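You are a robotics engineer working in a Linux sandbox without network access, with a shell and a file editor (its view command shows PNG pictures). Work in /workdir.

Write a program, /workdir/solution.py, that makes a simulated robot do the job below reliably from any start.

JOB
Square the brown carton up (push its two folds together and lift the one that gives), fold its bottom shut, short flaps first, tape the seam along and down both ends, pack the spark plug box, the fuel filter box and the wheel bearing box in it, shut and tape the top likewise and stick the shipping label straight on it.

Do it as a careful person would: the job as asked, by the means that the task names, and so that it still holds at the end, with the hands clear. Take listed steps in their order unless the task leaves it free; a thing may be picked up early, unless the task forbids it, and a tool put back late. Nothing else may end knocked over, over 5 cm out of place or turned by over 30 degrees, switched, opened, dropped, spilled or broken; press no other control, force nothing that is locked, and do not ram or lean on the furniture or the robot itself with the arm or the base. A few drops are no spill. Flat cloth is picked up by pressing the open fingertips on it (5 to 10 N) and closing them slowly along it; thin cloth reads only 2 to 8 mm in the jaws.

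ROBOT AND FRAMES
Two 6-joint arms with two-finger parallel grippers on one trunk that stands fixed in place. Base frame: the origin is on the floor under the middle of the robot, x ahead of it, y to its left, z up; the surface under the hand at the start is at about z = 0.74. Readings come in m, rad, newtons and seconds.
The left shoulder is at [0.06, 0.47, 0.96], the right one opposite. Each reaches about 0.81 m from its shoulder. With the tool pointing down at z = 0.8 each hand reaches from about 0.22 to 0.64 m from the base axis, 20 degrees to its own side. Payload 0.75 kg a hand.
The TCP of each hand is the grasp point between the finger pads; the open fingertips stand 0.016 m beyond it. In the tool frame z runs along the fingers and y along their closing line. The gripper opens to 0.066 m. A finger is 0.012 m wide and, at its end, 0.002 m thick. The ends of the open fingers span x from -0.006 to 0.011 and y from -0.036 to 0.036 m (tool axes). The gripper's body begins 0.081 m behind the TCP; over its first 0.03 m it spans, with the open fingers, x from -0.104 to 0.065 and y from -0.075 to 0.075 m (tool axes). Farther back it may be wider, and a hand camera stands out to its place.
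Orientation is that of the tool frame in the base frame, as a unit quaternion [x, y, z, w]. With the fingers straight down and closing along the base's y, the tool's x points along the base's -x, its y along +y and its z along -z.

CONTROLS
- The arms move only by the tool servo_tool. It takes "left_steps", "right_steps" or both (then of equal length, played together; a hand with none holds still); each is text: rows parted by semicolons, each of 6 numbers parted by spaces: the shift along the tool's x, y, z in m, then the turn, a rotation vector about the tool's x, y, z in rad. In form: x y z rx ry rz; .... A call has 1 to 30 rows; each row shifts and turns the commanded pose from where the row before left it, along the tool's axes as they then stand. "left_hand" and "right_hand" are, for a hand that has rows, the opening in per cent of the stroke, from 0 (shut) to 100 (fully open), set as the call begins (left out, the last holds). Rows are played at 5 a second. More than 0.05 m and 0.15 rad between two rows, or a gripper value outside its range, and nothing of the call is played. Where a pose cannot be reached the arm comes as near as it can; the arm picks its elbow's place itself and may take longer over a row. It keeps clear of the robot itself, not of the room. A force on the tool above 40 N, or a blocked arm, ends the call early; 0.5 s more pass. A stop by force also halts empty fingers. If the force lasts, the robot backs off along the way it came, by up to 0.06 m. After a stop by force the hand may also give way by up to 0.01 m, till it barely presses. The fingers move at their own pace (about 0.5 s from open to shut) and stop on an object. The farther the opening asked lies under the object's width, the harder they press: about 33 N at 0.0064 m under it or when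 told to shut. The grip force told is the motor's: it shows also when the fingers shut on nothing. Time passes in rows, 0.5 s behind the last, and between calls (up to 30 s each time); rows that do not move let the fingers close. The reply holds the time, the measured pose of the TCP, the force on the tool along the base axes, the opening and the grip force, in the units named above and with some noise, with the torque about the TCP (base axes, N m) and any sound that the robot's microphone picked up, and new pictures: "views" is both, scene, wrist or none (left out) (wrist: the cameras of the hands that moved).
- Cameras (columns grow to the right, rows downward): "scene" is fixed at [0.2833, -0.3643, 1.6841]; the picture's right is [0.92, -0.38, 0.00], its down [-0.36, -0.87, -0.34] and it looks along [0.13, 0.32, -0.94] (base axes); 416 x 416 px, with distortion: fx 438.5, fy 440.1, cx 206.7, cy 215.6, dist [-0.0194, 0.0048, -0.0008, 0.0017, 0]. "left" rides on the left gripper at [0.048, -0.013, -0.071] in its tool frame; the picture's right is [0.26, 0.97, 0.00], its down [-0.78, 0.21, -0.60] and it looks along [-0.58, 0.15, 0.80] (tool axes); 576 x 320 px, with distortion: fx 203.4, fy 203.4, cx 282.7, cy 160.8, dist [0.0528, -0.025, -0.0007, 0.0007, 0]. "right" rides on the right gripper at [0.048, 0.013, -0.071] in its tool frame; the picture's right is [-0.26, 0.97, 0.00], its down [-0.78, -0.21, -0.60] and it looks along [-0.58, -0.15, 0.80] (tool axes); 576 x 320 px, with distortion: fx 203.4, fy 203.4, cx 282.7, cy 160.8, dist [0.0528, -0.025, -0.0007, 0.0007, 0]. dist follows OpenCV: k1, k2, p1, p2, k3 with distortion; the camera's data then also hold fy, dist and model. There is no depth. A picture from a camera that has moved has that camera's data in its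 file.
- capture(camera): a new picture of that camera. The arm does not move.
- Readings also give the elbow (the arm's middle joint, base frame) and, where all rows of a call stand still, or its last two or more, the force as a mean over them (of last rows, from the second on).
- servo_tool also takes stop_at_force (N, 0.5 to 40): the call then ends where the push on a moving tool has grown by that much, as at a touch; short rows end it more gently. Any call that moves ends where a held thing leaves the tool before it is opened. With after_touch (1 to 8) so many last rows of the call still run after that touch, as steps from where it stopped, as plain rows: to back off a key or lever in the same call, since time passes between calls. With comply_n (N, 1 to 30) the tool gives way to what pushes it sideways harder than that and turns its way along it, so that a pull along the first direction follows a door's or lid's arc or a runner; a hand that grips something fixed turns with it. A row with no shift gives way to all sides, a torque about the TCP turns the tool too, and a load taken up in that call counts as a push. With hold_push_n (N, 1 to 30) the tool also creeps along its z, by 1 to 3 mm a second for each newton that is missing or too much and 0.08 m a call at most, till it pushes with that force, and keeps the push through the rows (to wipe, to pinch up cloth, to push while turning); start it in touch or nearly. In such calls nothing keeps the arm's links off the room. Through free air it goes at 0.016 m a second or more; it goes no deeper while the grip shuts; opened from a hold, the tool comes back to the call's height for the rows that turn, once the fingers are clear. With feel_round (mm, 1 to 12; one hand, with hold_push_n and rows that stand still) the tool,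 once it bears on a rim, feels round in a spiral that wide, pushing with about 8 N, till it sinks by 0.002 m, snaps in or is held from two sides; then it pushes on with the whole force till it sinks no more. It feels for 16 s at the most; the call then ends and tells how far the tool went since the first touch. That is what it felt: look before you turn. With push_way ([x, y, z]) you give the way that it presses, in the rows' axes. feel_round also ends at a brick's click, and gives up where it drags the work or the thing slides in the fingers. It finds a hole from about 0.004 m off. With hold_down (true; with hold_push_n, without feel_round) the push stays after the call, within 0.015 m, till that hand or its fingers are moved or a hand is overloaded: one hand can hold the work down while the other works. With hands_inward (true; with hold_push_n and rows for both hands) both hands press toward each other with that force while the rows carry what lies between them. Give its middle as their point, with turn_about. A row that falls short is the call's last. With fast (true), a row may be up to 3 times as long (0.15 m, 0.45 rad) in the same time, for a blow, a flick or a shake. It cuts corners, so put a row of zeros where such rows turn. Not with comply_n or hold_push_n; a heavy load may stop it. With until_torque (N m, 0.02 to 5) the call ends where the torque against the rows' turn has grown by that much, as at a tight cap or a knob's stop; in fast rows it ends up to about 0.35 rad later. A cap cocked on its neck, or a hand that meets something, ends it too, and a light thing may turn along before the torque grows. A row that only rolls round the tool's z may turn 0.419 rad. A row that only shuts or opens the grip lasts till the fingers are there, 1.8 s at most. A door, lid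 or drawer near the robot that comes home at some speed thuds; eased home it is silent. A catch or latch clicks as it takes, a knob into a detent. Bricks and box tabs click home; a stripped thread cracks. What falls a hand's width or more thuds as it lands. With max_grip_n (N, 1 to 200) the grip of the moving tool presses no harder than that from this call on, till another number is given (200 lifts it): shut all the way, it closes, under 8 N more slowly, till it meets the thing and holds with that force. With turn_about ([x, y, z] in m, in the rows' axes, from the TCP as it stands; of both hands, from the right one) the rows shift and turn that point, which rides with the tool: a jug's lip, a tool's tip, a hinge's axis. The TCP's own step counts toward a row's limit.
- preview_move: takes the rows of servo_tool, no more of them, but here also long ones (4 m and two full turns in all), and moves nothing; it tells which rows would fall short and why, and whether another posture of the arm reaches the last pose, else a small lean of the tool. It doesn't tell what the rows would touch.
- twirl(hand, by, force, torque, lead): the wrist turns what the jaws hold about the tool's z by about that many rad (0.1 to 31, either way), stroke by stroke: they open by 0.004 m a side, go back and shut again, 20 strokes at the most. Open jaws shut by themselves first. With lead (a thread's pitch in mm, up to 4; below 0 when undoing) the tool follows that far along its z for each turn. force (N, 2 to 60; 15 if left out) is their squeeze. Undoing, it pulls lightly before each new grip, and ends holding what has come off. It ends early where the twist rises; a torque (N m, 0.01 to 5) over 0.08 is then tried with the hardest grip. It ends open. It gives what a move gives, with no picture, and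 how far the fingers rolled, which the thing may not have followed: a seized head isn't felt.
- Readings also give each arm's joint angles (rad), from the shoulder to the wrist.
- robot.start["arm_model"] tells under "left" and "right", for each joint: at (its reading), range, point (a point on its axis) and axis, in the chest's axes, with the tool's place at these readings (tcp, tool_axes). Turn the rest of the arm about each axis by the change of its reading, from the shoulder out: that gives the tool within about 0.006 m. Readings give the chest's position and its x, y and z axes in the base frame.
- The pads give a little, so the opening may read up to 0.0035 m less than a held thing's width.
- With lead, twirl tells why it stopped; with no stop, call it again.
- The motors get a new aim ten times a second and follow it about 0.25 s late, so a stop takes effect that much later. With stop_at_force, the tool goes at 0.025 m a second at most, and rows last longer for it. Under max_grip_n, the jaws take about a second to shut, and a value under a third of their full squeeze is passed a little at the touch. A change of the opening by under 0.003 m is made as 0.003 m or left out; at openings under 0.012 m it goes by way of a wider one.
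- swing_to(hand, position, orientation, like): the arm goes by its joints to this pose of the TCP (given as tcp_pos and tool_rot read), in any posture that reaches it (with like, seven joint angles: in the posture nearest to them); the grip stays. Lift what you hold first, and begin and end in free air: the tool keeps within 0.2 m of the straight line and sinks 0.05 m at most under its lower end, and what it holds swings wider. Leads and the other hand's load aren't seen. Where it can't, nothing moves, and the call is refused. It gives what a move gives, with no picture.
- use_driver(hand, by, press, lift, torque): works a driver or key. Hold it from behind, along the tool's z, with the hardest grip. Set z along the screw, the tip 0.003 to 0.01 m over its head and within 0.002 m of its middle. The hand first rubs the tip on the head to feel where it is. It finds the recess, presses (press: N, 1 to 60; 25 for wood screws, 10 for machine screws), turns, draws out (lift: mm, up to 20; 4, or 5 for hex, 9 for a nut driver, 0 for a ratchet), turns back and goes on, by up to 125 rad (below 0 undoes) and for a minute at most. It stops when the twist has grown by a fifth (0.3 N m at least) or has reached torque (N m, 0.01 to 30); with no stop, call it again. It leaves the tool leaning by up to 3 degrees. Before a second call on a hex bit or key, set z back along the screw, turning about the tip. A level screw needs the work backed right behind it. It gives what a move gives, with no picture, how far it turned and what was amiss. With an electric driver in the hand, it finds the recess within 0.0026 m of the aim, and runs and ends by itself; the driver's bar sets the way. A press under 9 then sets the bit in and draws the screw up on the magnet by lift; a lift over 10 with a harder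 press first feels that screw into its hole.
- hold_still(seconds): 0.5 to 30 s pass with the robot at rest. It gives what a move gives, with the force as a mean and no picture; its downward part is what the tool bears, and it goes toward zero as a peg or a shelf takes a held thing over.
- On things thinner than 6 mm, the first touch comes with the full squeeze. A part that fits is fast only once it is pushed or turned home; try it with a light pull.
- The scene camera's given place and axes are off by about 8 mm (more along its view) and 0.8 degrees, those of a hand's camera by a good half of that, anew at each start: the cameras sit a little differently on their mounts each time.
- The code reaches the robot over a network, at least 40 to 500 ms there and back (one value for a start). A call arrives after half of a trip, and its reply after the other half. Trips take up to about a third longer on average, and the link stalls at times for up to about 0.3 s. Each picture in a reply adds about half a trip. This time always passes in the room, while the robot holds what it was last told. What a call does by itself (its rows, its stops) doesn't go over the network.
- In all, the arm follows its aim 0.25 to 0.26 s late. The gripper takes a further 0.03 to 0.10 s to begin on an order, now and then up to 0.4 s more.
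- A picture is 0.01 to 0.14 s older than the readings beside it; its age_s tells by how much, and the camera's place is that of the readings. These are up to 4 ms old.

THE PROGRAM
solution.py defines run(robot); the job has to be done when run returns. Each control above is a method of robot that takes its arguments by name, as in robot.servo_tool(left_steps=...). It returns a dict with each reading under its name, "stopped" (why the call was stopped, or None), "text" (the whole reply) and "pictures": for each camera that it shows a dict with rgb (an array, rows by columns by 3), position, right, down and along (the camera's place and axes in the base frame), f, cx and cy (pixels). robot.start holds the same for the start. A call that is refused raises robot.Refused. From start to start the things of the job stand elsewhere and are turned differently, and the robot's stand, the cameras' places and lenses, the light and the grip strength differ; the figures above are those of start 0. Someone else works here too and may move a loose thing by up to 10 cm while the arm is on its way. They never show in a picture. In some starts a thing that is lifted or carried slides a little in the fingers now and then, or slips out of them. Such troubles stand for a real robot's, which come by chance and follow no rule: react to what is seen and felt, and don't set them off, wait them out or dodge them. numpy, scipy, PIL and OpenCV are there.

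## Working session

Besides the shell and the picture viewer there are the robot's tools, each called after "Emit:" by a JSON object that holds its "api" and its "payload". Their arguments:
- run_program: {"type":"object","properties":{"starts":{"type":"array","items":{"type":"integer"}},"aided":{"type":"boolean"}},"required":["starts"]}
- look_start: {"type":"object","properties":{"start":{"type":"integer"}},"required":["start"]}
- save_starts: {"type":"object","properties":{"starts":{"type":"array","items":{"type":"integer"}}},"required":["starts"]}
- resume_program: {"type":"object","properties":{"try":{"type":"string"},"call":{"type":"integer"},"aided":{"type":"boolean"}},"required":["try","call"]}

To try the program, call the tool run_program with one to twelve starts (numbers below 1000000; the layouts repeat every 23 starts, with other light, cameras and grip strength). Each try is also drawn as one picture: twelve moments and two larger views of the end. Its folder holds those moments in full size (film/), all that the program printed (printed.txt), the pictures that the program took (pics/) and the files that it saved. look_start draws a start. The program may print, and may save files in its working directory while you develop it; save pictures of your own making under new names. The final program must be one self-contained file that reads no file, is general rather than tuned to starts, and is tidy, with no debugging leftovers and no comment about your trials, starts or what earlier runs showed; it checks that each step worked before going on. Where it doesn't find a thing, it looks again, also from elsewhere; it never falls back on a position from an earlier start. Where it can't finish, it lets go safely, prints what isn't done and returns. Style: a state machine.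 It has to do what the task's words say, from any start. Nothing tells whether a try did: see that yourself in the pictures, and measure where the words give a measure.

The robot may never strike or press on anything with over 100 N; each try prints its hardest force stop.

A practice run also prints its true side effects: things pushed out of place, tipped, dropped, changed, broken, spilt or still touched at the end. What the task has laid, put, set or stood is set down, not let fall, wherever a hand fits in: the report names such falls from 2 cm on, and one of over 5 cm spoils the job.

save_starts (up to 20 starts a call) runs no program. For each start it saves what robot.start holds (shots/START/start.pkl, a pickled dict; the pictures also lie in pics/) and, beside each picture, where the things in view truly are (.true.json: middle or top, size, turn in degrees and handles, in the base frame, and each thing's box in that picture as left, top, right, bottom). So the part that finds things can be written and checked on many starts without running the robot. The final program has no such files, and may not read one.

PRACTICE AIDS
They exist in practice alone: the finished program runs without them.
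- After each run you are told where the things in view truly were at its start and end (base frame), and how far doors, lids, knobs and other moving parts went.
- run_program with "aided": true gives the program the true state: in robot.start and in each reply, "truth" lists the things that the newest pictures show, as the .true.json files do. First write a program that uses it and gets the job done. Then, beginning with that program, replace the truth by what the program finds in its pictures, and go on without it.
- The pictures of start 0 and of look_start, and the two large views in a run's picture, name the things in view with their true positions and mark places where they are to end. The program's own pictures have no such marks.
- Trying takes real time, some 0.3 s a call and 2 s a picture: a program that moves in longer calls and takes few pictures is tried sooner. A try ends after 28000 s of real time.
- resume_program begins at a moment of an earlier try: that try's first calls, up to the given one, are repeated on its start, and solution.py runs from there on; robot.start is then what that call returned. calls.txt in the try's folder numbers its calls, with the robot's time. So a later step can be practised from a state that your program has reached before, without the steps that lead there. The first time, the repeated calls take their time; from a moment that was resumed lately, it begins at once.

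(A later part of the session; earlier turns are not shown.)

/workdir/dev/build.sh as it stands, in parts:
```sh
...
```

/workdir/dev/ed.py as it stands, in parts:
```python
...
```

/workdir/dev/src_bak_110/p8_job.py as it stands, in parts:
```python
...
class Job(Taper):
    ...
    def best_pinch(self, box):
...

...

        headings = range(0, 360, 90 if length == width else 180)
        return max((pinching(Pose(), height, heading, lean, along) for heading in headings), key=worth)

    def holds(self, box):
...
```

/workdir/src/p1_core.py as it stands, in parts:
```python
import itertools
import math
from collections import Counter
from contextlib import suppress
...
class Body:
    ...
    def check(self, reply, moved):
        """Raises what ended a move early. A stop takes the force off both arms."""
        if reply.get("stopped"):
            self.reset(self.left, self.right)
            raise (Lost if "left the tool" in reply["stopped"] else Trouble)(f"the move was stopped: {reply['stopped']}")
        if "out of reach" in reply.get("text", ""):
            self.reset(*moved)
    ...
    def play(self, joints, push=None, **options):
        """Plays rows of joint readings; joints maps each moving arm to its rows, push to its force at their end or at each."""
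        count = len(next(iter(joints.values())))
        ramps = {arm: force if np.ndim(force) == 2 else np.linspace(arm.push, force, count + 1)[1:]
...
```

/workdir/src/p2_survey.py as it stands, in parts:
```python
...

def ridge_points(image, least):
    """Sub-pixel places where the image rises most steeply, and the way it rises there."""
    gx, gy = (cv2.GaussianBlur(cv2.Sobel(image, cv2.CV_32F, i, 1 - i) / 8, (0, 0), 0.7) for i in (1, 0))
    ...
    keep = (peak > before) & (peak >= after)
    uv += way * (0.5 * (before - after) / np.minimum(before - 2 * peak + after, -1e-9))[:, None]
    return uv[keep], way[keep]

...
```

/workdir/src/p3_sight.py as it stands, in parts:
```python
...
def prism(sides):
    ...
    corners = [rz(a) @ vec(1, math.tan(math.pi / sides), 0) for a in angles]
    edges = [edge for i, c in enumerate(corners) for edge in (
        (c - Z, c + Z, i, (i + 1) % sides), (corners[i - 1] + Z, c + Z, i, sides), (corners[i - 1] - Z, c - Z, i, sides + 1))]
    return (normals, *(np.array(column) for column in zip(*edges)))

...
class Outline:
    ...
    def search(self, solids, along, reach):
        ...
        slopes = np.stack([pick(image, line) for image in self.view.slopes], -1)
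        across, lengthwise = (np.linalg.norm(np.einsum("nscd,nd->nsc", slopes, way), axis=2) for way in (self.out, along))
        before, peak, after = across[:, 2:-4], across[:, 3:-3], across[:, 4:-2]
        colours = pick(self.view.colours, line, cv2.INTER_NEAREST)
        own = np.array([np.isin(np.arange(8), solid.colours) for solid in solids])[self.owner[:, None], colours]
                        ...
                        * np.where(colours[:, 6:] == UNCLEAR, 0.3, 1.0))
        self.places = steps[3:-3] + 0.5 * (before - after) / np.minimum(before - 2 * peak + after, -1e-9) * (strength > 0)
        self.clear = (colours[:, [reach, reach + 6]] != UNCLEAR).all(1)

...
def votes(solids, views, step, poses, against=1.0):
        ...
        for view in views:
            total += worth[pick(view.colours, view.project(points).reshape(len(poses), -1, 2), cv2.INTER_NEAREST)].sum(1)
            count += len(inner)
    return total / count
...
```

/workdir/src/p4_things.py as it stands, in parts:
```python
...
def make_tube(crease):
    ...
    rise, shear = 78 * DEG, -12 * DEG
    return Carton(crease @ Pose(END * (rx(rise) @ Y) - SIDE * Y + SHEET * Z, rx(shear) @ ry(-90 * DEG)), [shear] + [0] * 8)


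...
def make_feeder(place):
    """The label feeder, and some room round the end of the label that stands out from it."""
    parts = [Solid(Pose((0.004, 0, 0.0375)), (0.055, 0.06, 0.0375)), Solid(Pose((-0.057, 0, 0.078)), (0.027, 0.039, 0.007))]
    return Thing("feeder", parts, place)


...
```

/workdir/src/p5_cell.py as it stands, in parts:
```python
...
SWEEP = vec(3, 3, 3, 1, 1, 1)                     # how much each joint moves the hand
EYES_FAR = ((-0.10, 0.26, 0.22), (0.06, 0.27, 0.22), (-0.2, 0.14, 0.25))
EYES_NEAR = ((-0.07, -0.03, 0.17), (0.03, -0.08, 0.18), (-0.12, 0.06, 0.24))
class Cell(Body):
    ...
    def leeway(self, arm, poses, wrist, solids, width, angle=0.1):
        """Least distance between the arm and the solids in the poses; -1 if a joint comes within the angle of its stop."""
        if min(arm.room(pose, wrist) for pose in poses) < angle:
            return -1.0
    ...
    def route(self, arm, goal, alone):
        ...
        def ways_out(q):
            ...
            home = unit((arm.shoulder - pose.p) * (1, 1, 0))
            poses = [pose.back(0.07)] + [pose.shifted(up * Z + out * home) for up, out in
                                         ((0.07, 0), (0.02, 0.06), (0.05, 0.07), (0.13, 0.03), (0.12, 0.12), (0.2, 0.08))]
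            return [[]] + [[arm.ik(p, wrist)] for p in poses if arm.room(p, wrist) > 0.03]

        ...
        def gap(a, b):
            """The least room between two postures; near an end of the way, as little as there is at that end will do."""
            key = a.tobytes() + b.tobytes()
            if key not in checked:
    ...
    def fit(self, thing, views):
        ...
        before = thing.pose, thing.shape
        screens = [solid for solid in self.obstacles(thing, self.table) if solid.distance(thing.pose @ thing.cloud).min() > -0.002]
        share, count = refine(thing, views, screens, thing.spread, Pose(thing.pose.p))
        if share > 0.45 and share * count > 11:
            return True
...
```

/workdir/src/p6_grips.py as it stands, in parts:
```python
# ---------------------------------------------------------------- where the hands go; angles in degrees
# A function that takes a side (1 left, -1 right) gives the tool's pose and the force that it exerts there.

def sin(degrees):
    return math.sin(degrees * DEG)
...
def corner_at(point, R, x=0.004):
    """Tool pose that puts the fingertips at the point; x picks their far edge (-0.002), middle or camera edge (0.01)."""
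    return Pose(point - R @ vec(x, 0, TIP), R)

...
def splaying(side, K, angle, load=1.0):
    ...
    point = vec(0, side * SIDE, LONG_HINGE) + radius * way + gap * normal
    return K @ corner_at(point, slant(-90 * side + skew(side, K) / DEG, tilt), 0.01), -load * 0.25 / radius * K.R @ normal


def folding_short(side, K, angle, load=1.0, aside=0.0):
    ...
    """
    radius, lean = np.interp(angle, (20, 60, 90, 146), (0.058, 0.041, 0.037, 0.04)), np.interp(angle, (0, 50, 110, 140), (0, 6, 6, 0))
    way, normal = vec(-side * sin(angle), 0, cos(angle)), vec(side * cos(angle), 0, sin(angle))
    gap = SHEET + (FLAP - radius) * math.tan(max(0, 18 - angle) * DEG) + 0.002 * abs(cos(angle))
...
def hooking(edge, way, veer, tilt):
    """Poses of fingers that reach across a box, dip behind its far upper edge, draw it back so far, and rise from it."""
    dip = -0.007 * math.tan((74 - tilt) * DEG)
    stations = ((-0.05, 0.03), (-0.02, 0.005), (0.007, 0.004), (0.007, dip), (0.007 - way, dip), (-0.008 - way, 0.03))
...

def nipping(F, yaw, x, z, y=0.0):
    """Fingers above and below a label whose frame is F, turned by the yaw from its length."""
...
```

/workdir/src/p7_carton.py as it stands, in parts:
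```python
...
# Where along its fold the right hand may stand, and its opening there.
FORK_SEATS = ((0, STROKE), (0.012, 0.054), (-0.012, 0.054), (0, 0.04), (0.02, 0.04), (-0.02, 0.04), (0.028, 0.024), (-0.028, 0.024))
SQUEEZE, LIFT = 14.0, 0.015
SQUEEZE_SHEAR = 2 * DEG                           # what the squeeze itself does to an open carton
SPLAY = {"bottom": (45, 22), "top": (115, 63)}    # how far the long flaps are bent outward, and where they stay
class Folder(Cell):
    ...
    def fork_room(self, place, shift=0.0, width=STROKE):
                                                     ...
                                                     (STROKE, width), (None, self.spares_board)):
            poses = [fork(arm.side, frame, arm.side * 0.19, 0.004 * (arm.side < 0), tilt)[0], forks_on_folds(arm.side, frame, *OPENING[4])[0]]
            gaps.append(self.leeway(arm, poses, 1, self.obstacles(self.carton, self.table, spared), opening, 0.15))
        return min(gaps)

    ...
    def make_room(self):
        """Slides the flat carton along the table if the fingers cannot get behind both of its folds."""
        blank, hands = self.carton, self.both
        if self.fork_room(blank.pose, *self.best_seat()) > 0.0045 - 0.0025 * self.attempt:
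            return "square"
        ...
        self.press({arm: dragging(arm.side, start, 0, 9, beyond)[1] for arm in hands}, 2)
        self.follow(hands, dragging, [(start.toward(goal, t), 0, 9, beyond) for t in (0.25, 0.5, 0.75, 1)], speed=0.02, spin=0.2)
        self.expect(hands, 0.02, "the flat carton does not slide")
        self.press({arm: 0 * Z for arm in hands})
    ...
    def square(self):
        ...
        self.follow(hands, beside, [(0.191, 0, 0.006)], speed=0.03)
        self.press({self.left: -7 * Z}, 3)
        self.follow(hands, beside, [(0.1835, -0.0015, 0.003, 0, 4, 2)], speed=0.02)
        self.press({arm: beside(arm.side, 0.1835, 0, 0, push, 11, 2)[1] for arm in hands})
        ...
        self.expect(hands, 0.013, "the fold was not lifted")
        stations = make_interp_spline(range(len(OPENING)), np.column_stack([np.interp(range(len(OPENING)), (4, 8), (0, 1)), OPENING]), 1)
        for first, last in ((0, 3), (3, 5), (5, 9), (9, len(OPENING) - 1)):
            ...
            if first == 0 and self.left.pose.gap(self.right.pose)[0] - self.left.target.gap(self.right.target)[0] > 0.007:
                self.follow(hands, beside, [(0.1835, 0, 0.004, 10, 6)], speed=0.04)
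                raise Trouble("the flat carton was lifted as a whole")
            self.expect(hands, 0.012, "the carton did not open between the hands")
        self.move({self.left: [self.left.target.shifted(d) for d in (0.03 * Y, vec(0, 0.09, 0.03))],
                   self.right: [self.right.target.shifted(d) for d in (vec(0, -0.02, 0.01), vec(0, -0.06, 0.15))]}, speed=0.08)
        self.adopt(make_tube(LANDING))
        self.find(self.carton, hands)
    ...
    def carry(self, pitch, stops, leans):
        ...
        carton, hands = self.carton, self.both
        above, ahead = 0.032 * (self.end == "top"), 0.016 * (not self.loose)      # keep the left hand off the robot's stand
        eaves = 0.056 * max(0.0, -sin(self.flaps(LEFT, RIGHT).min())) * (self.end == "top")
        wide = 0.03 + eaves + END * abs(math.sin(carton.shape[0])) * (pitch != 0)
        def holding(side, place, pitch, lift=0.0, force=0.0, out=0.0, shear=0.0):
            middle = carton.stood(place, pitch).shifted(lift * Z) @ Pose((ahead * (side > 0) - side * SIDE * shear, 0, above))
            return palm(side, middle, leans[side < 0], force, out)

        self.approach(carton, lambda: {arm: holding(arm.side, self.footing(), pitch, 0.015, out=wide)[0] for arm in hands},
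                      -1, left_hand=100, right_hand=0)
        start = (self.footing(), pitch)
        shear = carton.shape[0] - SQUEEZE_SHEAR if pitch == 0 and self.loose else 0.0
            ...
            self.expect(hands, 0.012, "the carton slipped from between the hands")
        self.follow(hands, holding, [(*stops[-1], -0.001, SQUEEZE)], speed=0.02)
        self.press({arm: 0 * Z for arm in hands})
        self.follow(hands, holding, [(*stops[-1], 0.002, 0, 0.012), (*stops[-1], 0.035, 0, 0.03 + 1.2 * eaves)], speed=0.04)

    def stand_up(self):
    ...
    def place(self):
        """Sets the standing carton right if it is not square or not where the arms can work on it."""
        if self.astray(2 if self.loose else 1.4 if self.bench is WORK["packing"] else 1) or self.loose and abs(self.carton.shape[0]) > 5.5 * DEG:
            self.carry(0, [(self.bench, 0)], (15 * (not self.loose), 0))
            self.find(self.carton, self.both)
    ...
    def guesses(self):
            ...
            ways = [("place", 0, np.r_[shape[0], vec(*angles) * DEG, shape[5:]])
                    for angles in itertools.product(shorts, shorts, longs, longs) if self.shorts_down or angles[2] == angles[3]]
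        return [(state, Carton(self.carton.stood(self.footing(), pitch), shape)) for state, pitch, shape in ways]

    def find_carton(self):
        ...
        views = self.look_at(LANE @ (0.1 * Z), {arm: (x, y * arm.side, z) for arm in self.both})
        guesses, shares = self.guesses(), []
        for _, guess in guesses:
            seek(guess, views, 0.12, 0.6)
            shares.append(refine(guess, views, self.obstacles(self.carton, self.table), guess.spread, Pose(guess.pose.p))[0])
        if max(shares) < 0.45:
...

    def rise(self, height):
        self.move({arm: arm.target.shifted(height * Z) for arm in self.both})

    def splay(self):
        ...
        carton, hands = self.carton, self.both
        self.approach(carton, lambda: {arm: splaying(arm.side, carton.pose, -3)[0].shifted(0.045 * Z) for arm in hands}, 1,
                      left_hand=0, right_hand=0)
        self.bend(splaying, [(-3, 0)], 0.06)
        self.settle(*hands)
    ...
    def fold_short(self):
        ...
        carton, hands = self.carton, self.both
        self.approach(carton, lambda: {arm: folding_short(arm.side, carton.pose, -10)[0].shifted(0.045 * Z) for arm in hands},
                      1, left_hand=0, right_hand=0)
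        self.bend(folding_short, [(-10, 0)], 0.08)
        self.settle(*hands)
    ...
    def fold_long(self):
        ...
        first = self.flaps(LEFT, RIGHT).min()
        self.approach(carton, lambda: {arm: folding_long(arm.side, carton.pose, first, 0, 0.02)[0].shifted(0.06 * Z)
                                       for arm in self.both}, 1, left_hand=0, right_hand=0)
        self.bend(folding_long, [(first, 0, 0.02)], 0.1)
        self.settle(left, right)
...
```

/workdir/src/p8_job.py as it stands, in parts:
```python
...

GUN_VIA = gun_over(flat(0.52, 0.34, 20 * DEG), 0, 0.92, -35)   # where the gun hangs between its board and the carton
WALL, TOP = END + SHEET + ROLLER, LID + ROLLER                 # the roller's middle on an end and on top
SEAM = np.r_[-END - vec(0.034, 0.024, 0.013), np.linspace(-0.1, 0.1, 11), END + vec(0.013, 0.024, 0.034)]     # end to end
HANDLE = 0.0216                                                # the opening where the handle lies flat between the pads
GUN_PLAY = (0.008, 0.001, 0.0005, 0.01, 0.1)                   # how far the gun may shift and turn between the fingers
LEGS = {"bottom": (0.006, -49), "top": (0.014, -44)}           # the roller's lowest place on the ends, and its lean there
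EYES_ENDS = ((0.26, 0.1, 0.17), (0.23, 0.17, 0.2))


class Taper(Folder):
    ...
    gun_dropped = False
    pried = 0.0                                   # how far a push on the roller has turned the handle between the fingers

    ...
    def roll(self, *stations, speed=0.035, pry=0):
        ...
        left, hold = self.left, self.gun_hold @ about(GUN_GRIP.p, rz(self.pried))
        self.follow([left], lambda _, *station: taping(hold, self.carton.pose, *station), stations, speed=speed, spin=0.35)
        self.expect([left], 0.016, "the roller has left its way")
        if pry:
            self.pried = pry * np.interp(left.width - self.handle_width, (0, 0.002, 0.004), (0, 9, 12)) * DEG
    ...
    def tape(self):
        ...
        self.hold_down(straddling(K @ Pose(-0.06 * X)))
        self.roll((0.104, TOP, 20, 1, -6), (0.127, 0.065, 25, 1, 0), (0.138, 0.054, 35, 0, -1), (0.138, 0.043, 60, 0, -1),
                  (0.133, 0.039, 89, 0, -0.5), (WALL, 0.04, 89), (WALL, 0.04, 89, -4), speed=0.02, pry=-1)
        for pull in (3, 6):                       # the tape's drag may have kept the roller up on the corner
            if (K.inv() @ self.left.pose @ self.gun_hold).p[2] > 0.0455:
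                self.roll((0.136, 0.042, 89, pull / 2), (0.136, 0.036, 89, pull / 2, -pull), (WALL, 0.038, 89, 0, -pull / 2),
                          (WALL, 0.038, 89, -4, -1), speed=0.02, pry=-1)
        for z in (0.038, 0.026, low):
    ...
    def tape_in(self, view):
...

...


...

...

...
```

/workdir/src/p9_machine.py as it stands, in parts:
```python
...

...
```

```bash
cd /workdir/dev; cat > /tmp/tidy1.py <<'E'
from ed import *
sub('p1','''import itertools
import math
''','''"""Squares a flat carton up, tapes its bottom, packs three boxes, tapes its top and sticks a label on it.

The program is a state machine: each state is a method that checks its own result and returns the next state.

    take_stock -> make_room -> square -> stand_up -> place
    place -> splay -> place                          the long flaps are bent out of the way
    place -> fetch_box (-> free_box) -> pack -> place    once for each box, when the top is up
    place -> fold_short -> fold_long -> fetch_gun -> tape -> return_gun -> check_seam
    check_seam -> lay_down -> turn_to_top -> stand_up    after the bottom
    check_seam -> fetch_label -> stick_label -> press_label -> finish    after the top

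A state that fails raises Trouble. The machine then frees the hands, looks again and goes on from what it sees.
Lengths are in m and forces in N. Everything is located by fitting models to the edges and colours in the pictures.
"""

import itertools
import math
''')
sub('p1','''        if reply.get("stopped"):
            self.reset(self.left, self.right)
            raise (Lost if "left the tool" in reply["stopped"] else Trouble)(f"the move was stopped: {reply['stopped']}")
''','''        reason = reply.get("stopped")
        if reason:
            self.reset(self.left, self.right)
            raise (Lost if "left the tool" in reason else Trouble)(f"the move was stopped: {reason}")
''')
sub('p1','''        """Plays rows of joint readings; joints maps each moving arm to its rows, push to its force at their end or at each."""
''','''        """Plays rows of joint readings.

        joints maps each moving arm to its rows, push to its force at their end or at each of them.
        """
''')
sub('p3','''    edges = [edge for i, c in enumerate(corners) for edge in (
        (c - Z, c + Z, i, (i + 1) % sides), (corners[i - 1] + Z, c + Z, i, sides), (corners[i - 1] - Z, c - Z, i, sides + 1))]
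''','''    edges = []
    for i, corner in enumerate(corners):
        edges += [(corner - Z, corner + Z, i, (i + 1) % sides),
                  (corners[i - 1] + Z, corner + Z, i, sides), (corners[i - 1] - Z, corner - Z, i, sides + 1)]
''')
sub('p3','''        across, lengthwise = (np.linalg.norm(np.einsum("nscd,nd->nsc", slopes, way), axis=2) for way in (self.out, along))
''','''        across, lengthwise = (np.linalg.norm(np.einsum("nscd,nd->nsc", slopes, way), axis=2)
                              for way in (self.out, along))
''')
sub('p3','''        self.places = steps[3:-3] + 0.5 * (before - after) / np.minimum(before - 2 * peak + after, -1e-9) * (strength > 0)
''','''        self.places = steps[3:-3] + summit(before, peak, after) * (strength > 0)
''')
sub('p2','''    uv += way * (0.5 * (before - after) / np.minimum(before - 2 * peak + after, -1e-9))[:, None]
''','''    uv += way * summit(before, peak, after)[:, None]
''')
sub('p2','''def ridge_points(image, least):
''','''def summit(before, peak, after):
    """How far from the middle one of three samples their parabola has its top."""
    return 0.5 * (before - after) / np.minimum(before - 2 * peak + after, -1e-9)


def ridge_points(image, least):
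''')
sub('p3','''            total += worth[pick(view.colours, view.project(points).reshape(len(poses), -1, 2), cv2.INTER_NEAREST)].sum(1)
''','''            uv = view.project(points).reshape(len(poses), -1, 2)
            total += worth[pick(view.colours, uv, cv2.INTER_NEAREST)].sum(1)
''')
sub('p4','''    return Carton(crease @ Pose(END * (rx(rise) @ Y) - SIDE * Y + SHEET * Z, rx(shear) @ ry(-90 * DEG)), [shear] + [0] * 8)
''','''    middle = END * (rx(rise) @ Y) - SIDE * Y + SHEET * Z
    return Carton(crease @ Pose(middle, rx(shear) @ ry(-90 * DEG)), [shear] + [0] * 8)
''')
sub('p4','''    parts = [Solid(Pose((0.004, 0, 0.0375)), (0.055, 0.06, 0.0375)), Solid(Pose((-0.057, 0, 0.078)), (0.027, 0.039, 0.007))]
''','''    parts = [Solid(Pose((0.004, 0, 0.0375)), (0.055, 0.06, 0.0375)),
             Solid(Pose((-0.057, 0, 0.078)), (0.027, 0.039, 0.007))]
''')
sub('p5','''        """Least distance between the arm and the solids in the poses; -1 if a joint comes within the angle of its stop."""
''','''        """Least distance of the arm from the solids in the poses; -1 if a joint comes within the angle of its stop."""
''')
sub('p5','''            poses = [pose.back(0.07)] + [pose.shifted(up * Z + out * home) for up, out in
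                                         ((0.07, 0), (0.02, 0.06), (0.05, 0.07), (0.13, 0.03), (0.12, 0.12), (0.2, 0.08))]
''','''            poses = [pose.back(0.07)] + [pose.shifted(up * Z + back * home) for up, back in ESCAPES]
''')
sub('p5','''EYES_FAR = (''','''# Steps out of a tight spot: up, and back toward the shoulder.
ESCAPES = ((0.07, 0), (0.02, 0.06), (0.05, 0.07), (0.13, 0.03), (0.12, 0.12), (0.2, 0.08))
# Where a hand's camera stands from a large or a small thing: ahead, to the hand's own side, and up.
EYES_FAR = (''')
sub('p5','''            """The least room between two postures; near an end of the way, as little as there is at that end will do."""
''','''            """The least room between two postures; near an end of the way, as little as there is there will do."""
''')
sub('p5','''        screens = [solid for solid in self.obstacles(thing, self.table) if solid.distance(thing.pose @ thing.cloud).min() > -0.002]
''','''        screens = [solid for solid in self.obstacles(thing, self.table)
                   if solid.distance(thing.pose @ thing.cloud).min() > -0.002]
''')
sub('p6','''    """Tool pose that puts the fingertips at the point; x picks their far edge (-0.002), middle or camera edge (0.01)."""
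''','''    """Tool pose with the fingertips at the point; x picks their far edge (-0.002), middle or camera edge (0.01)."""
''')
sub('p6','''    return K @ corner_at(point, slant(-90 * side + skew(side, K) / DEG, tilt), 0.01), -load * 0.25 / radius * K.R @ normal
''','''    R = slant(-90 * side + skew(side, K) / DEG, tilt)
    return K @ corner_at(point, R, 0.01), -load * 0.25 / radius * K.R @ normal
''')
sub('p6','''    radius, lean = np.interp(angle, (20, 60, 90, 146), (0.058, 0.041, 0.037, 0.04)), np.interp(angle, (0, 50, 110, 140), (0, 6, 6, 0))
''','''    radius = np.interp(angle, (20, 60, 90, 146), (0.058, 0.041, 0.037, 0.04))
    lean = np.interp(angle, (0, 50, 110, 140), (0, 6, 6, 0))
''')
sub('p6','''    """Poses of fingers that reach across a box, dip behind its far upper edge, draw it back so far, and rise from it."""
''','''    """Poses of fingers that reach across a box, dip behind its far upper edge, draw it back so far, and rise."""
''')
sub('p6','''# A function that takes a side (1 left, -1 right) gives the tool's pose and the force that it exerts there.
''','''# A function that takes a side (1 left, -1 right) gives the tool's pose and the force that it exerts there.
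# K is the pose of the carton, G that of the tape gun.
''')
sub('p7','''FORK_SEATS = ((0, STROKE), (0.012, 0.054), (-0.012, 0.054), (0, 0.04), (0.02, 0.04), (-0.02, 0.04), (0.028, 0.024), (-0.028, 0.024))
''','''FORK_SEATS = ((0, STROKE), (0.012, 0.054), (-0.012, 0.054), (0, 0.04), (0.02, 0.04), (-0.02, 0.04),
              (0.028, 0.024), (-0.028, 0.024))
''')
sub('p7','''            poses = [fork(arm.side, frame, arm.side * 0.19, 0.004 * (arm.side < 0), tilt)[0], forks_on_folds(arm.side, frame, *OPENING[4])[0]]
''','''            poses = [fork(arm.side, frame, arm.side * 0.19, 0.004 * (arm.side < 0), tilt)[0],
                     forks_on_folds(arm.side, frame, *OPENING[4])[0]]
''')
sub('p7','''        self.follow(hands, dragging, [(start.toward(goal, t), 0, 9, beyond) for t in (0.25, 0.5, 0.75, 1)], speed=0.02, spin=0.2)
''','''        way = [(start.toward(goal, t), 0, 9, beyond) for t in (0.25, 0.5, 0.75, 1)]
        self.follow(hands, dragging, way, speed=0.02, spin=0.2)
''')
sub('p7','''        blank, hands = self.carton, self.both
        left_tilt, right_tilt, push''','''        blank, hands, (left, right) = self.carton, self.both, self.both
        left_tilt, right_tilt, push''')
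sub('p7','''        self.press({self.left: -7 * Z}, 3)
''','''        self.press({left: -7 * Z}, 3)
''')
between('p7','''        stations = make_interp_spline(range(len(OPENING))''','''                self.follow(hands, beside, [(0.1835, 0, 0.004, 10, 6)]''','''        count = np.arange(len(OPENING))
        stations = make_interp_spline(count, np.column_stack([np.interp(count, (4, 8), (0, 1)), OPENING]), 1)
        for first, last, speed in ((0, 3, 0.04), (3, 5, 0.04), (5, 9, 0.06), (9, count[-1], 0.06)):
            self.follow(hands, opening, stations(np.linspace(first, last, 3 * (last - first) + 1)), speed=speed)
            if first == 0 and left.pose.gap(right.pose)[0] - left.target.gap(right.target)[0] > 0.007:
''')
sub('p7','''        self.move({self.left: [self.left.target.shifted(d) for d in (0.03 * Y, vec(0, 0.09, 0.03))],
                   self.right: [self.right.target.shifted(d) for d in (vec(0, -0.02, 0.01), vec(0, -0.06, 0.15))]}, speed=0.08)
''','''        self.move({left: [left.target.shifted(d) for d in ((0, 0.03, 0), (0, 0.09, 0.03))],
                   right: [right.target.shifted(d) for d in ((0, -0.02, 0.01), (0, -0.06, 0.15))]}, speed=0.08)
''')
sub('p7','''        above, ahead = 0.032 * (self.end == "top"), 0.016 * (not self.loose)      # keep the left hand off the robot's stand
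''','''        above, ahead = 0.032 * (self.end == "top"), 0.016 * (not self.loose)      # keep the left hand off the stand
''')
sub('p7','''            middle = carton.stood(place, pitch).shifted(lift * Z) @ Pose((ahead * (side > 0) - side * SIDE * shear, 0, above))
            return palm(side, middle, leans[side < 0], force, out)

        self.approach(carton, lambda: {arm: holding(arm.side, self.footing(), pitch, 0.015, out=wide)[0] for arm in hands},
                      -1, left_hand=100, right_hand=0)
''','''            offset = Pose((ahead * (side > 0) - side * SIDE * shear, 0, above))
            return palm(side, carton.stood(place, pitch).shifted(lift * Z) @ offset, leans[side < 0], force, out)

        def astride():
            return {arm: holding(arm.side, self.footing(), pitch, 0.015, out=wide)[0] for arm in hands}

        self.approach(carton, astride, -1, left_hand=100, right_hand=0)
''')
sub('p7','''        self.follow(hands, holding, [(*stops[-1], -0.001, SQUEEZE)], speed=0.02)
        self.press({arm: 0 * Z for arm in hands})
        self.follow(hands, holding, [(*stops[-1], 0.002, 0, 0.012), (*stops[-1], 0.035, 0, 0.03 + 1.2 * eaves)], speed=0.04)
''','''        goal = stops[-1]
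        self.follow(hands, holding, [(*goal, -0.001, SQUEEZE)], speed=0.02)
        self.press({arm: 0 * Z for arm in hands})
        self.follow(hands, holding, [(*goal, 0.002, 0, 0.012), (*goal, 0.035, 0, 0.03 + 1.2 * eaves)], speed=0.04)
''')
sub('p7','''        if self.astray(2 if self.loose else 1.4 if self.bench is WORK["packing"] else 1) or self.loose and abs(self.carton.shape[0]) > 5.5 * DEG:
''','''        leeway = 2 if self.loose else 1.4 if self.bench is WORK["packing"] else 1
        if self.astray(leeway) or self.loose and abs(self.carton.shape[0]) > 5.5 * DEG:
''')
sub('p7','''                    for angles in itertools.product(shorts, shorts, longs, longs) if self.shorts_down or angles[2] == angles[3]]
''','''                    for angles in itertools.product(shorts, shorts, longs, longs)
                    if self.shorts_down or angles[2] == angles[3]]
''')
sub('p7','''        guesses, shares = self.guesses(), []
''','''        guesses, shares, screens = self.guesses(), [], self.obstacles(self.carton, self.table)
''')
sub('p7','''refine(guess, views, self.obstacles(self.carton, self.table), guess.spread''','''refine(guess, views, screens, guess.spread''')
sub('p7','''    def rise(self, height):
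''','''    def hover(self, grip, height, *station):
        """Brings both hands, shut, above the station where they are to meet two flaps."""
        def poses():
            return {arm: grip(arm.side, self.carton.pose, *station)[0].shifted(height * Z) for arm in self.both}

        self.approach(self.carton, poses, 1, left_hand=0, right_hand=0)

    def rise(self, height):
''')
sub('p7','''        self.approach(carton, lambda: {arm: splaying(arm.side, carton.pose, -3)[0].shifted(0.045 * Z) for arm in hands}, 1,
                      left_hand=0, right_hand=0)
''','''        self.hover(splaying, 0.045, -3)
''')
sub('p7','''        self.approach(carton, lambda: {arm: folding_short(arm.side, carton.pose, -10)[0].shifted(0.045 * Z) for arm in hands},
                      1, left_hand=0, right_hand=0)
''','''        self.hover(folding_short, 0.045, -10)
''')
sub('p7','''        self.approach(carton, lambda: {arm: folding_long(arm.side, carton.pose, first, 0, 0.02)[0].shifted(0.06 * Z)
                                       for arm in self.both}, 1, left_hand=0, right_hand=0)
''','''        self.hover(folding_long, 0.06, first, 0, 0.02)
''')
between('p8','''GUN_VIA = gun_over(''','''EYES_ENDS =''','''GUN_VIA = gun_over(flat(0.52, 0.34, 20 * DEG), 0, 0.92, -35)   # where the gun hangs between its board and the carton
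WALL, TOP = END + SHEET + ROLLER, LID + ROLLER                 # the roller's middle on an end and on top
HANDLE = 0.0216                                                # the opening where the handle lies flat between the pads
GUN_PLAY = (0.008, 0.001, 0.0005, 0.01, 0.1)                   # how far the gun may shift and turn between the fingers
LEGS = {"bottom": (0.006, -49), "top": (0.014, -44)}           # the roller's lowest place on the ends, and its lean
# Where the tape is looked for: up the near end, along the seam and down the far end; and where the cameras stand for it.
SEAM = np.r_[-END - vec(0.034, 0.024, 0.013), np.linspace(-0.1, 0.1, 11), END + vec(0.013, 0.024, 0.034)]
''')
sub('p8','''# how far a push on the roller has turned the handle between the fingers''','''# how far a push on the roller has turned the handle in the fingers''')
sub('p8','''        self.follow([left], lambda _, *station: taping(hold, self.carton.pose, *station), stations, speed=speed, spin=0.35)
''','''        self.follow([left], lambda _, *station: taping(hold, self.carton.pose, *station), stations,
                    speed=speed, spin=0.35)
''')
sub('p8','''        self.roll((0.104, TOP, 20, 1, -6), (0.127, 0.065, 25, 1, 0), (0.138, 0.054, 35, 0, -1), (0.138, 0.043, 60, 0, -1),
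                  (0.133, 0.039, 89, 0, -0.5), (WALL, 0.04, 89), (WALL, 0.04, 89, -4), speed=0.02, pry=-1)
''','''        self.roll((0.104, TOP, 20, 1, -6), (0.127, 0.065, 25, 1, 0), (0.138, 0.054, 35, 0, -1),
                  (0.138, 0.043, 60, 0, -1), (0.133, 0.039, 89, 0, -0.5), (WALL, 0.04, 89), (WALL, 0.04, 89, -4),
                  speed=0.02, pry=-1)
''')
sub('p8','''                self.roll((0.136, 0.042, 89, pull / 2), (0.136, 0.036, 89, pull / 2, -pull), (WALL, 0.038, 89, 0, -pull / 2),
                          (WALL, 0.038, 89, -4, -1), speed=0.02, pry=-1)
''','''                self.roll((0.136, 0.042, 89, pull / 2), (0.136, 0.036, 89, pull / 2, -pull),
                          (WALL, 0.038, 89, 0, -pull / 2), (WALL, 0.038, 89, -4, -1), speed=0.02, pry=-1)
''')
sub('p8','''        clear = plain[:, :2].all(1) & plain[:, 2:].any(1) & ((sights * normals).sum(1) > 0.3 * np.linalg.norm(sights, axis=1))
''','''        facing = (sights * normals).sum(1) > 0.3 * np.linalg.norm(sights, axis=1)
        clear = facing & plain[:, :2].all(1) & plain[:, 2:].any(1)
''')
sub('p8','''        """Looks from both ends whether the tape lies along the seam and down the walls. Its sheen may hide it in one view."""
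''','''        """Looks from both ends whether tape lies along the seam and down the walls; sheen may hide it in one view."""
''')
sub('p8','''            views = self.look_at(carton.pose.p, {arm: carton.pose.R @ (arm.side * x, arm.side * y, z) for arm in self.both})
''','''            offsets = {arm: carton.pose.R @ (arm.side * x, arm.side * y, z) for arm in self.both}
            views = self.look_at(carton.pose.p, offsets)
''')
between('p8','''FEEDER = Pose(''','''

class Job''','''FEEDER = Pose((0.026, 0, -0.0755))                                         # its foot, from the label that it offers
DROOP = Pose(R=ry(33 * DEG)) @ Pose(0.04 * X)                              # the label as it hangs from the fingertips
PEELING = ((-0.052, 0.008), (-0.08, 0.025), (-0.13, 0.06), (-0.16, 0.1))   # along and above the feeder
LAYING = ((-0.024, 0.054), (-0.033, 0.04), (-0.039, 0.025), (-0.042, 0.01))    # along and above the carton's top
''')
sub('p8','''        wanted = [(leaflet, (0.68, 0), 0.12, 0.1), (self.gun, gun_board.place, 0.2, math.pi)]
        wanted += [(self.label, spares.place, 0.12, math.pi / 2)] + [(box, spares.place, 0.2, math.pi / 2) for box in self.boxes]
''','''        wanted = [(leaflet, (0.68, 0), 0.12, 0.1), (self.gun, gun_board.place, 0.2, math.pi),
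                  (self.label, spares.place, 0.12, math.pi / 2)]
        wanted += [(box, spares.place, 0.2, math.pi / 2) for box in self.boxes]
''')
sub('p8','''        """How a box that lies at the place is best picked up: the room that the hand has, its pose, and where it grips."""
''','''        """How a box at the place is best picked up: the room that the hand has, its pose, and where it grips."""
''')
sub('p8','''        for heading, along in itertools.product(range(0, 360, 90 if length == width else 180), (usual, 0.012 - length / 2)):
''','''        headings = range(0, 360, 90 if length == width else 180)
        for heading, along in itertools.product(headings, (usual, 0.012 - length / 2)):
''')
sub('p8','''        """A place with room for the fingers that a box can be drawn to; the tool's poses, the wrist's way and the opening; or None."""
''','''        """How a box is best drawn to where the fingers have room, or None.

        Gives that place, the tool's poses, the way of the wrist and the opening.
        """
''')
sub('p8','''                pulls[place] = min(gap, 0.012) - overhang - 0.03 * way, edge, way, min(0.035, 2 * half[1 - side % 2] - 0.014)
''','''                width = min(0.035, 2 * half[1 - side % 2] - 0.014)
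                pulls[place] = min(gap, 0.012) - overhang - 0.03 * way, edge, way, width
''')
sub('p8','''        for least, veer, place, tilt, wrist in itertools.product((0.002, -0.006), (0, 20, -20), places, (52, 44, 60, 36), (-1, 1)):
''','''        choices = itertools.product((0.002, -0.006), (0, 20, -20), places, (52, 44, 60, 36), (-1, 1))
        for least, veer, place, tilt, wrist in choices:
''')
sub('p8','''            if self.leeway(right, poses, wrist, solids, width) > least and self.leeway(right, poses[:1], wrist, solids, width) > 0.006:
''','''            if (self.leeway(right, poses, wrist, solids, width) > least
                    and self.leeway(right, poses[:1], wrist, solids, width) > 0.006):
''')
sub('p8','''        self.approach(label, lambda: {right: nipping(label.pose, yaw, -0.085, 0.004)}, -1, right_hand=40, max_grip_n=200)
        self.move({right: [nipping(label.pose, yaw, x, 0) for x in (-0.07, -0.043 - 0.004 * abs(sin(yaw)))]}, speed=0.04)
''','''        self.approach(label, lambda: {right: nipping(label.pose, yaw, -0.085, 0.004)}, -1,
                      right_hand=40, max_grip_n=200)
        deepest = -0.043 - 0.004 * abs(sin(yaw))
        self.move({right: [nipping(label.pose, yaw, x, 0) for x in (-0.07, deepest)]}, speed=0.04)
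''')
sub('p8','''        left, pose = self.left, resting(point, rz(self.carton.pose.yaw) @ slant(-90, 28))
''','''        left, pose = self.left, dabbing(self.carton.pose, point)
''')
sub('p8','''        left = self.left
        self.travel({left: left.posture(resting(self.label.pose @ vec(0.02, 0, 0.05), rz(self.carton.pose.yaw) @ slant(-90, 28)), 1)},
                    left_hand=55)
''','''        left, pose = self.left, dabbing(self.carton.pose, self.label.pose @ vec(0.02, 0, 0.05))
        self.travel({left: left.posture(pose, 1)}, left_hand=55)
''')
sub('p6','''def nipping(F''','''def dabbing(K, point):
    """The left fingertips on a point of the carton's top."""
    return resting(point, rz(K.yaw) @ slant(-90, 28))


def nipping(F''')
sub('p8','''        if refine(label, views, [], (0.005, 0.005, 0.002, 0.01, 0.15, 0.15), expected @ DROOP.inv() @ Pose(R=DROOP.R), 12.0)[0] > 0.6:
''','''        pinched = expected @ DROOP.inv() @ Pose(R=DROOP.R)
        if refine(label, views, [], (0.005, 0.005, 0.002, 0.01, 0.15, 0.15), pinched, 12.0)[0] > 0.6:
''')
sub('p9','''                 "return_gun": "check_seam",
                 "fetch_label": "fetch_label", "stick_label": "press_label", "press_label": "press_label", "finish": None}
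''','''                 "return_gun": "check_seam", "fetch_label": "fetch_label", "stick_label": "press_label",
                 "press_label": "press_label"}
''')
E
python3 /tmp/tidy1.py 2>&1 || true; PYTHONPATH=/workdir/dev python3 - <<'E'
import os
print(os.popen('cd /workdir; diff -rq src dev/src_bak_127').read())
E
```

```text
Traceback (most recent call last):
  File "/tmp/tidy1.py", line 1, in <module>
    from ed import *
ModuleNotFoundError: No module named 'ed'
```

```bash
cd /workdir/dev; PYTHONPATH=/workdir/dev python3 /tmp/tidy1.py; cd /workdir; awk 'length>120{print FILENAME":"FNR": ("length") "$0}' src/p*.py; dev/build.sh; python3 -m pyflakes solution.py 2>&1 | head; sed -n 1,40p dev/dryrand.py
```

```text
src/p8_job.py:10: (121) # Where the tape is looked for: up the near end, along the seam and down the far end; and where the cameras stand for it.
  2361  14750 117039 solution.py
python3.13: No module named pyflakes
"""python3 dev/dryrand.py mode first last : dry runs on random layouts. mode: n(ormal) s(pares +90) t(spares -90) g(un +90) h(gun -90)"""
from dryjob import *
import types
def rect_pts(P,size): return P@lattice((-size[0]/2,-size[1]/2,0),(size[0]/2,size[1]/2,0),0.01)
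def layout(seed,mode):
    rng=np.random.default_rng(seed); u=rng.uniform
    while True:
        dx=u(-0.07,0.02)
        C=flat(0.465+dx+u(-.03,.025),0.02+u(-.035,.03),u(-24,24)*DEG,TABLE)
        G=flat(u(0.41,0.6),u(0.295,0.385),u(-14,14)*DEG,TABLE)
        S=flat(0.48+dx+u(-.02,.015),u(-0.345,-0.262),u(-7,7)*DEG,TABLE)
        if mode in 'st': S=flat(u(0.37,0.45),u(-0.39,-0.35),(u(-6,6)+(90 if mode=='s' else -90))*DEG,TABLE)
        if mode in 'gh': G=flat(u(0.42,0.55),u(0.37,0.42),(u(-10,10)+(90 if mode=='g' else -90))*DEG,TABLE)
        L=flat(0.69+dx*0.8+u(-.01,.01),u(-0.13,0),u(-9,7)*DEG,TABLE)
        R=[(C,(0.252,0.37)),(G,(0.35,0.16)),(S,(0.35,0.22)),(L@Pose((0.075,0,0)),(0.15,0.42))]
        if all(Solid(a,(s[0]/2,s[1]/2,0.01)).distance(rect_pts(b,t)).min()>0.001 for (a,s),(b,t) in itertools.combinations(R,2)): return C,G,S,L
def rworld(seed,mode):
    j=world(0); C,G,S,L=layout(seed,mode); slabs=make_slabs()
    for s,P in zip(slabs,(C,G,S)): s.place=vec(*P.p[:2],wrap(P.yaw,math.pi) if s is not slabs[0] else P.yaw)
    load.survey=lambda body:(slabs,[])
    at=lambda B,x,y,yaw,z: B@flat(x,y,yaw*DEG,z-TABLE)
    W={'leaflet':L,'tape gun':at(G,0.141,-0.05,0,0.775),'label':at(S,0.08,-0.02,0,0.821),'spark plug box':at(S,-0.125,-0.03,-90,0.759),
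       'fuel filter box':at(S,-0.05,-0.055,-90,0.763),'wheel bearing box':at(S,-0.045,0.055,-90,0.758)}
    def spot(t,*a):
        t.pose=W[t.name]
        if t.name=='label': t.pose=Pose(t.pose.p,rz(wrap(t.pose.yaw,math.pi)))
        return True
    j.spot=spot; return j,' '.join('%.0f,%.0f,%.0f'%(P.p[0]*1000,P.p[1]*1000,P.yaw/DEG) for P in (C,G,S,L))
SKIP=('carton','tape gun','label')
if __name__=='__main__':
    mode=sys.argv[1]
    for n in range(int(sys.argv[2]),int(sys.argv[3])):
        j,txt=rworld(n,mode); j.state='take_stock'; seq=[]; err=''; t0=time.time()
        try:
            while j.state and len(seq)<60:
                j.attempt=seq.count(j.state) if j.state=='make_room' else 0
                seq.append(j.state); j.state=getattr(j,j.state)()
        except Trouble as e: err='TROUBLE %s %s %s %s'%(j.state,j.end,e,[l.strip() for l in traceback.format_exc().splitlines() if 'p7' in l or 'p8' in l][-1][-30:])
        bad=['%s %s:%s %.0f@%s'%(*k,d*1000,j.where[k][2] if k in j.where else '') for k,d in j.audit.items() if d<(-0.001 if k[2] not in('room','q4','bend','apart') else 0.002) and k[2] not in SKIP+('table','flat carton') and 'box' not in k[2] and (k[0],k[2]) not in (('fetch_labelt','feeder'),('fetch_gunb','board'),('fetch_gunt','board'))]
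        print(mode,n,txt,'d%d'%(seq.count('make_room')-1),'fb%d'%seq.count('free_box'),err,'; '.join(bad),flush=True)
```

```bash
cd /workdir/dev; PYTHONPATH=/workdir/dev python3 - <<'E'
from ed import *
sub('p8','''# Where the tape is looked for: up the near end, along the seam and down the far end; and where the cameras stand for it.
''','''# Where the tape is looked for: up the near end, along the seam and down the far end; and from where.
''')
E
cd /workdir; dev/build.sh; cat dev/load.py; sed -n 1,60p dev/dryjob.py; python3 dev/dryrand.py n 0 2
```

```text
  2361  14746 117019 solution.py
import glob,pickle,json,time,os,sys
for _f in sorted(glob.glob('/workdir/src/p*.py')): exec(compile(open(_f).read(),_f,'exec'))
np.set_printoptions(precision=4,suppress=True,linewidth=170)
def readlog(d):
    out=[]
    with open(d+'/log.pkl','rb') as f:
        while True:
            try: e=pickle.load(f); out.append({**(out[-1] if out else {}),**e})
            except EOFError: return out
class Fake:
    class Refused(Exception): pass
    def __init__(s,start): s.start=start
def logviews(d,body=None):
    L=readlog(d); body=body or Body(Fake(L[0])); V=[]
    for e in L:
        body.read(e)
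        if 'arms' in e:
            for h,a in e['arms'].items(): body.arms[h].errors=a['errors']
            body.scene_errors=e['scene_errors']
        for c,p in e['pics'].items():
            v=View({**p,'rgb':cv2.imread(d+'/'+p['file'])[...,::-1].copy()},body.arms.get(c),body.casts[c]); v.file=p['file']; v.e=e
            v.pose=v.placed(body.scene_errors if v.arm is None else v.arm.errors); V.append(v)
    return body,V
"""python3 dev/dryjob.py starts... : kinematic dry run of the whole job with a collision audit"""
import sys; sys.path.insert(0,'/workdir/dev')
import load, traceback
from load import *
WD=pickle.load(open('/workdir/dev/worlds.pkl','rb'))
def line(): return [f.lineno for f in traceback.extract_stack() if 'p7' in f.filename or 'p8' in f.filename or 'p9' in f.filename][0]
PIV=float(os.environ.get("PIV",5))
if os.environ.get('TOP'): x,y,h=map(float,os.environ['TOP'].split(',')); WORK['top']=flat(x,y,h*DEG,TABLE)
if os.environ.get('PACK'): x,y,h=map(float,os.environ['PACK'].split(',')); WORK['packing']=flat(x,y,h*DEG,TABLE)
OFF=[float(v) for v in os.environ.get('OFF','0,0,0').split(',')]
load.refine=lambda t,*a:(0,0)
class Robot:
    class Refused(Exception): pass
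class Dry(Machine):
    def call(s,control,**kw):
        s.t+=0.8+0.2*max([kw[k].count(';')+1 for k in kw if k.endswith('_steps')] or [0])+kw.get('seconds',0)
        for h,a in s.arms.items():
            a.q=a.goal.copy()
            if h+'_hand' in kw: a.width=kw[h+'_hand']*STROKE/100
        s.heard+=['rip']
        if s.state=='fetch_gun' and kw.get('left_hand')==0: s.left.width=0.022
        if s.state=='fetch_box' and kw.get('right_hand')==0: s.right.width=SPARES[s.boxes[0].name][0][1]
        return {}
    def look(s,camera): s.pics+=1; s.t+=0.3
    def fit(s,t,v): return True
    def tape_in(s,v): return np.ones(len(SEAM))
    def whiteness(s,v,p): return 1.0
    def gauge(s,arm,*sp):
        if arm is s.left: arm.held.hold=about(0.01*Z,ry(-PIV*DEG))@GUN_GRIP.inv(); arm.held.pose=arm.pose@arm.held.hold
    def play(s,joints,push=None,**o):
        for a,Q in joints.items():
            w=o.get(a.name+'_hand'); 
            for t in s.things:
                if t.hold: continue
                if t.name in ('carton','flat carton') and s.state in ('square','stand_up','lay_down','place','make_room') and not s.free: continue
                D=s.clearance(a,Q,t.solids); d=D.min(); k=(s.state+s.end[0],a.name[0],t.name+'*'*s.free)
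                if d<s.audit.get(k,0.025 if t.name=='stand' else 0.012): s.audit[k]=d; s.where[k]=(Q[D.argmin()].copy(),a.width,line())
            r=min(min(*(q-a.LIMITS[:,0]),*(a.LIMITS[:,1]-q)) for q in Q); k=(s.state+s.end[0],a.name[0],'room')
            if r/DEG/1000<s.audit.get(k,0.008): s.audit[k]=r/DEG/1000
            b=min(abs(q[4]) for q in Q)/DEG; k=(s.state+s.end[0],a.name[0],'q4')
            if not s.free and b/1000<s.audit.get(k,0.018): s.audit[k]=b/1000
            b=min(q[2] for q in Q)/DEG-11.2; k=(s.state+s.end[0],a.name[0],'bend')
            if b/1000<s.audit.get(k,0.04): s.audit[k]=b/1000
        d=s.apart(joints).min(); k=(s.state+s.end[0],'','apart')
        if d<s.audit.get(k,0.02): s.audit[k]=d; s.where[k]=(0,0,line())
        Job.play(s,joints,push,**o)
    def stand_up(s):
        r=Job.stand_up(s)
        if s.end=='top': K=s.carton.pose; s.carton.pose=Pose(K.p+(OFF[0],OFF[1],0),rz(OFF[2]*DEG)@K.R)
        return r
    def astray(s,leeway): return Job.astray(s,leeway*(3 if s.bench is WORK['packing'] and not os.environ.get('REPLACE') else 1))
    def sweep(s,*a,**k): s.free=1; Job.sweep(s,*a,**k); s.free=0
def world(n):
    b,st,_=pickle.load(open('/workdir/runs/077_start%d/cal.pkl'%n,'rb')); e=readlog('/workdir/runs/077_start%d'%n)[-1]; r=Robot(); r.start=e
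    j=Dry(r); j.t=j.pics=j.free=0; j.audit={}; j.where={}; w=WD[n]
    for h,a in j.arms.items(): a.errors=b.arms[h].errors; a.seat=b.arms[h].seat; a.q=REST.copy(); j.reset(a)
    load.survey=lambda body:(st.slabs,[])
    def spot(t,*a):
        t.pose=Pose(*w[{'spark plug box':'red','fuel filter box':'green','wheel bearing box':'blue'}.get(t.name,t.name)]); return True
    j.spot=spot; return j
n 0 408,-4,17 513,322,-2 394,-335,2 639,-50,-3 d0 fb0  
n 1 453,14,-18 487,313,-7 487,-322,-0 700,-5,3 d0 fb0  
```

```bash
cd /workdir/dev; sed -i "s#glob.glob('/workdir/src/p\*.py')#glob.glob(os.environ.get('SRC','/workdir/src')+'/p*.py')#" load.py; cat > /tmp/hashdry.py <<'E'
import sys; sys.path.insert(0,'/workdir/dev')
from dryrand import *
import hashlib
for n in (3,7):
    j,txt=rworld(n,'n'); h=hashlib.md5(); oc=j.call
    def call(control,**kw):
        h.update(repr((control,sorted(kw.items()))).encode()); return oc(control,**kw)
    j.call=call; j.state='take_stock'; seq=[]
    while j.state and len(seq)<60:
        j.attempt=seq.count(j.state) if j.state=='make_room' else 0
        seq.append(j.state); j.state=getattr(j,j.state)()
    print(n,h.hexdigest(),len(seq),j.undone)
E
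python3 /tmp/hashdry.py; SRC=/workdir/dev/src_bak_127 python3 /tmp/hashdry.py
python3 - <<'E'
# undefined global names
import dis,builtins,types
src=open('/workdir/solution.py').read(); code=compile(src,'s','exec'); g={}; exec(code,g)
def walk(c):
    for i in dis.get_instructions(c):
        if i.opname=='LOAD_GLOBAL' and i.argval not in g and not hasattr(builtins,i.argval): print('undefined',c.co_name,i.argval)
    for k in c.co_consts:
        if isinstance(k,types.CodeType): walk(k)
walk(code)
E
```

```text
3 c7566d399240d8a8bb407c9ad0c81ba4 41 []
7 0bd27aa98b676fac386b758fea86a2f7 42 []
3 c7566d399240d8a8bb407c9ad0c81ba4 41 []
7 0bd27aa98b676fac386b758fea86a2f7 42 []
```

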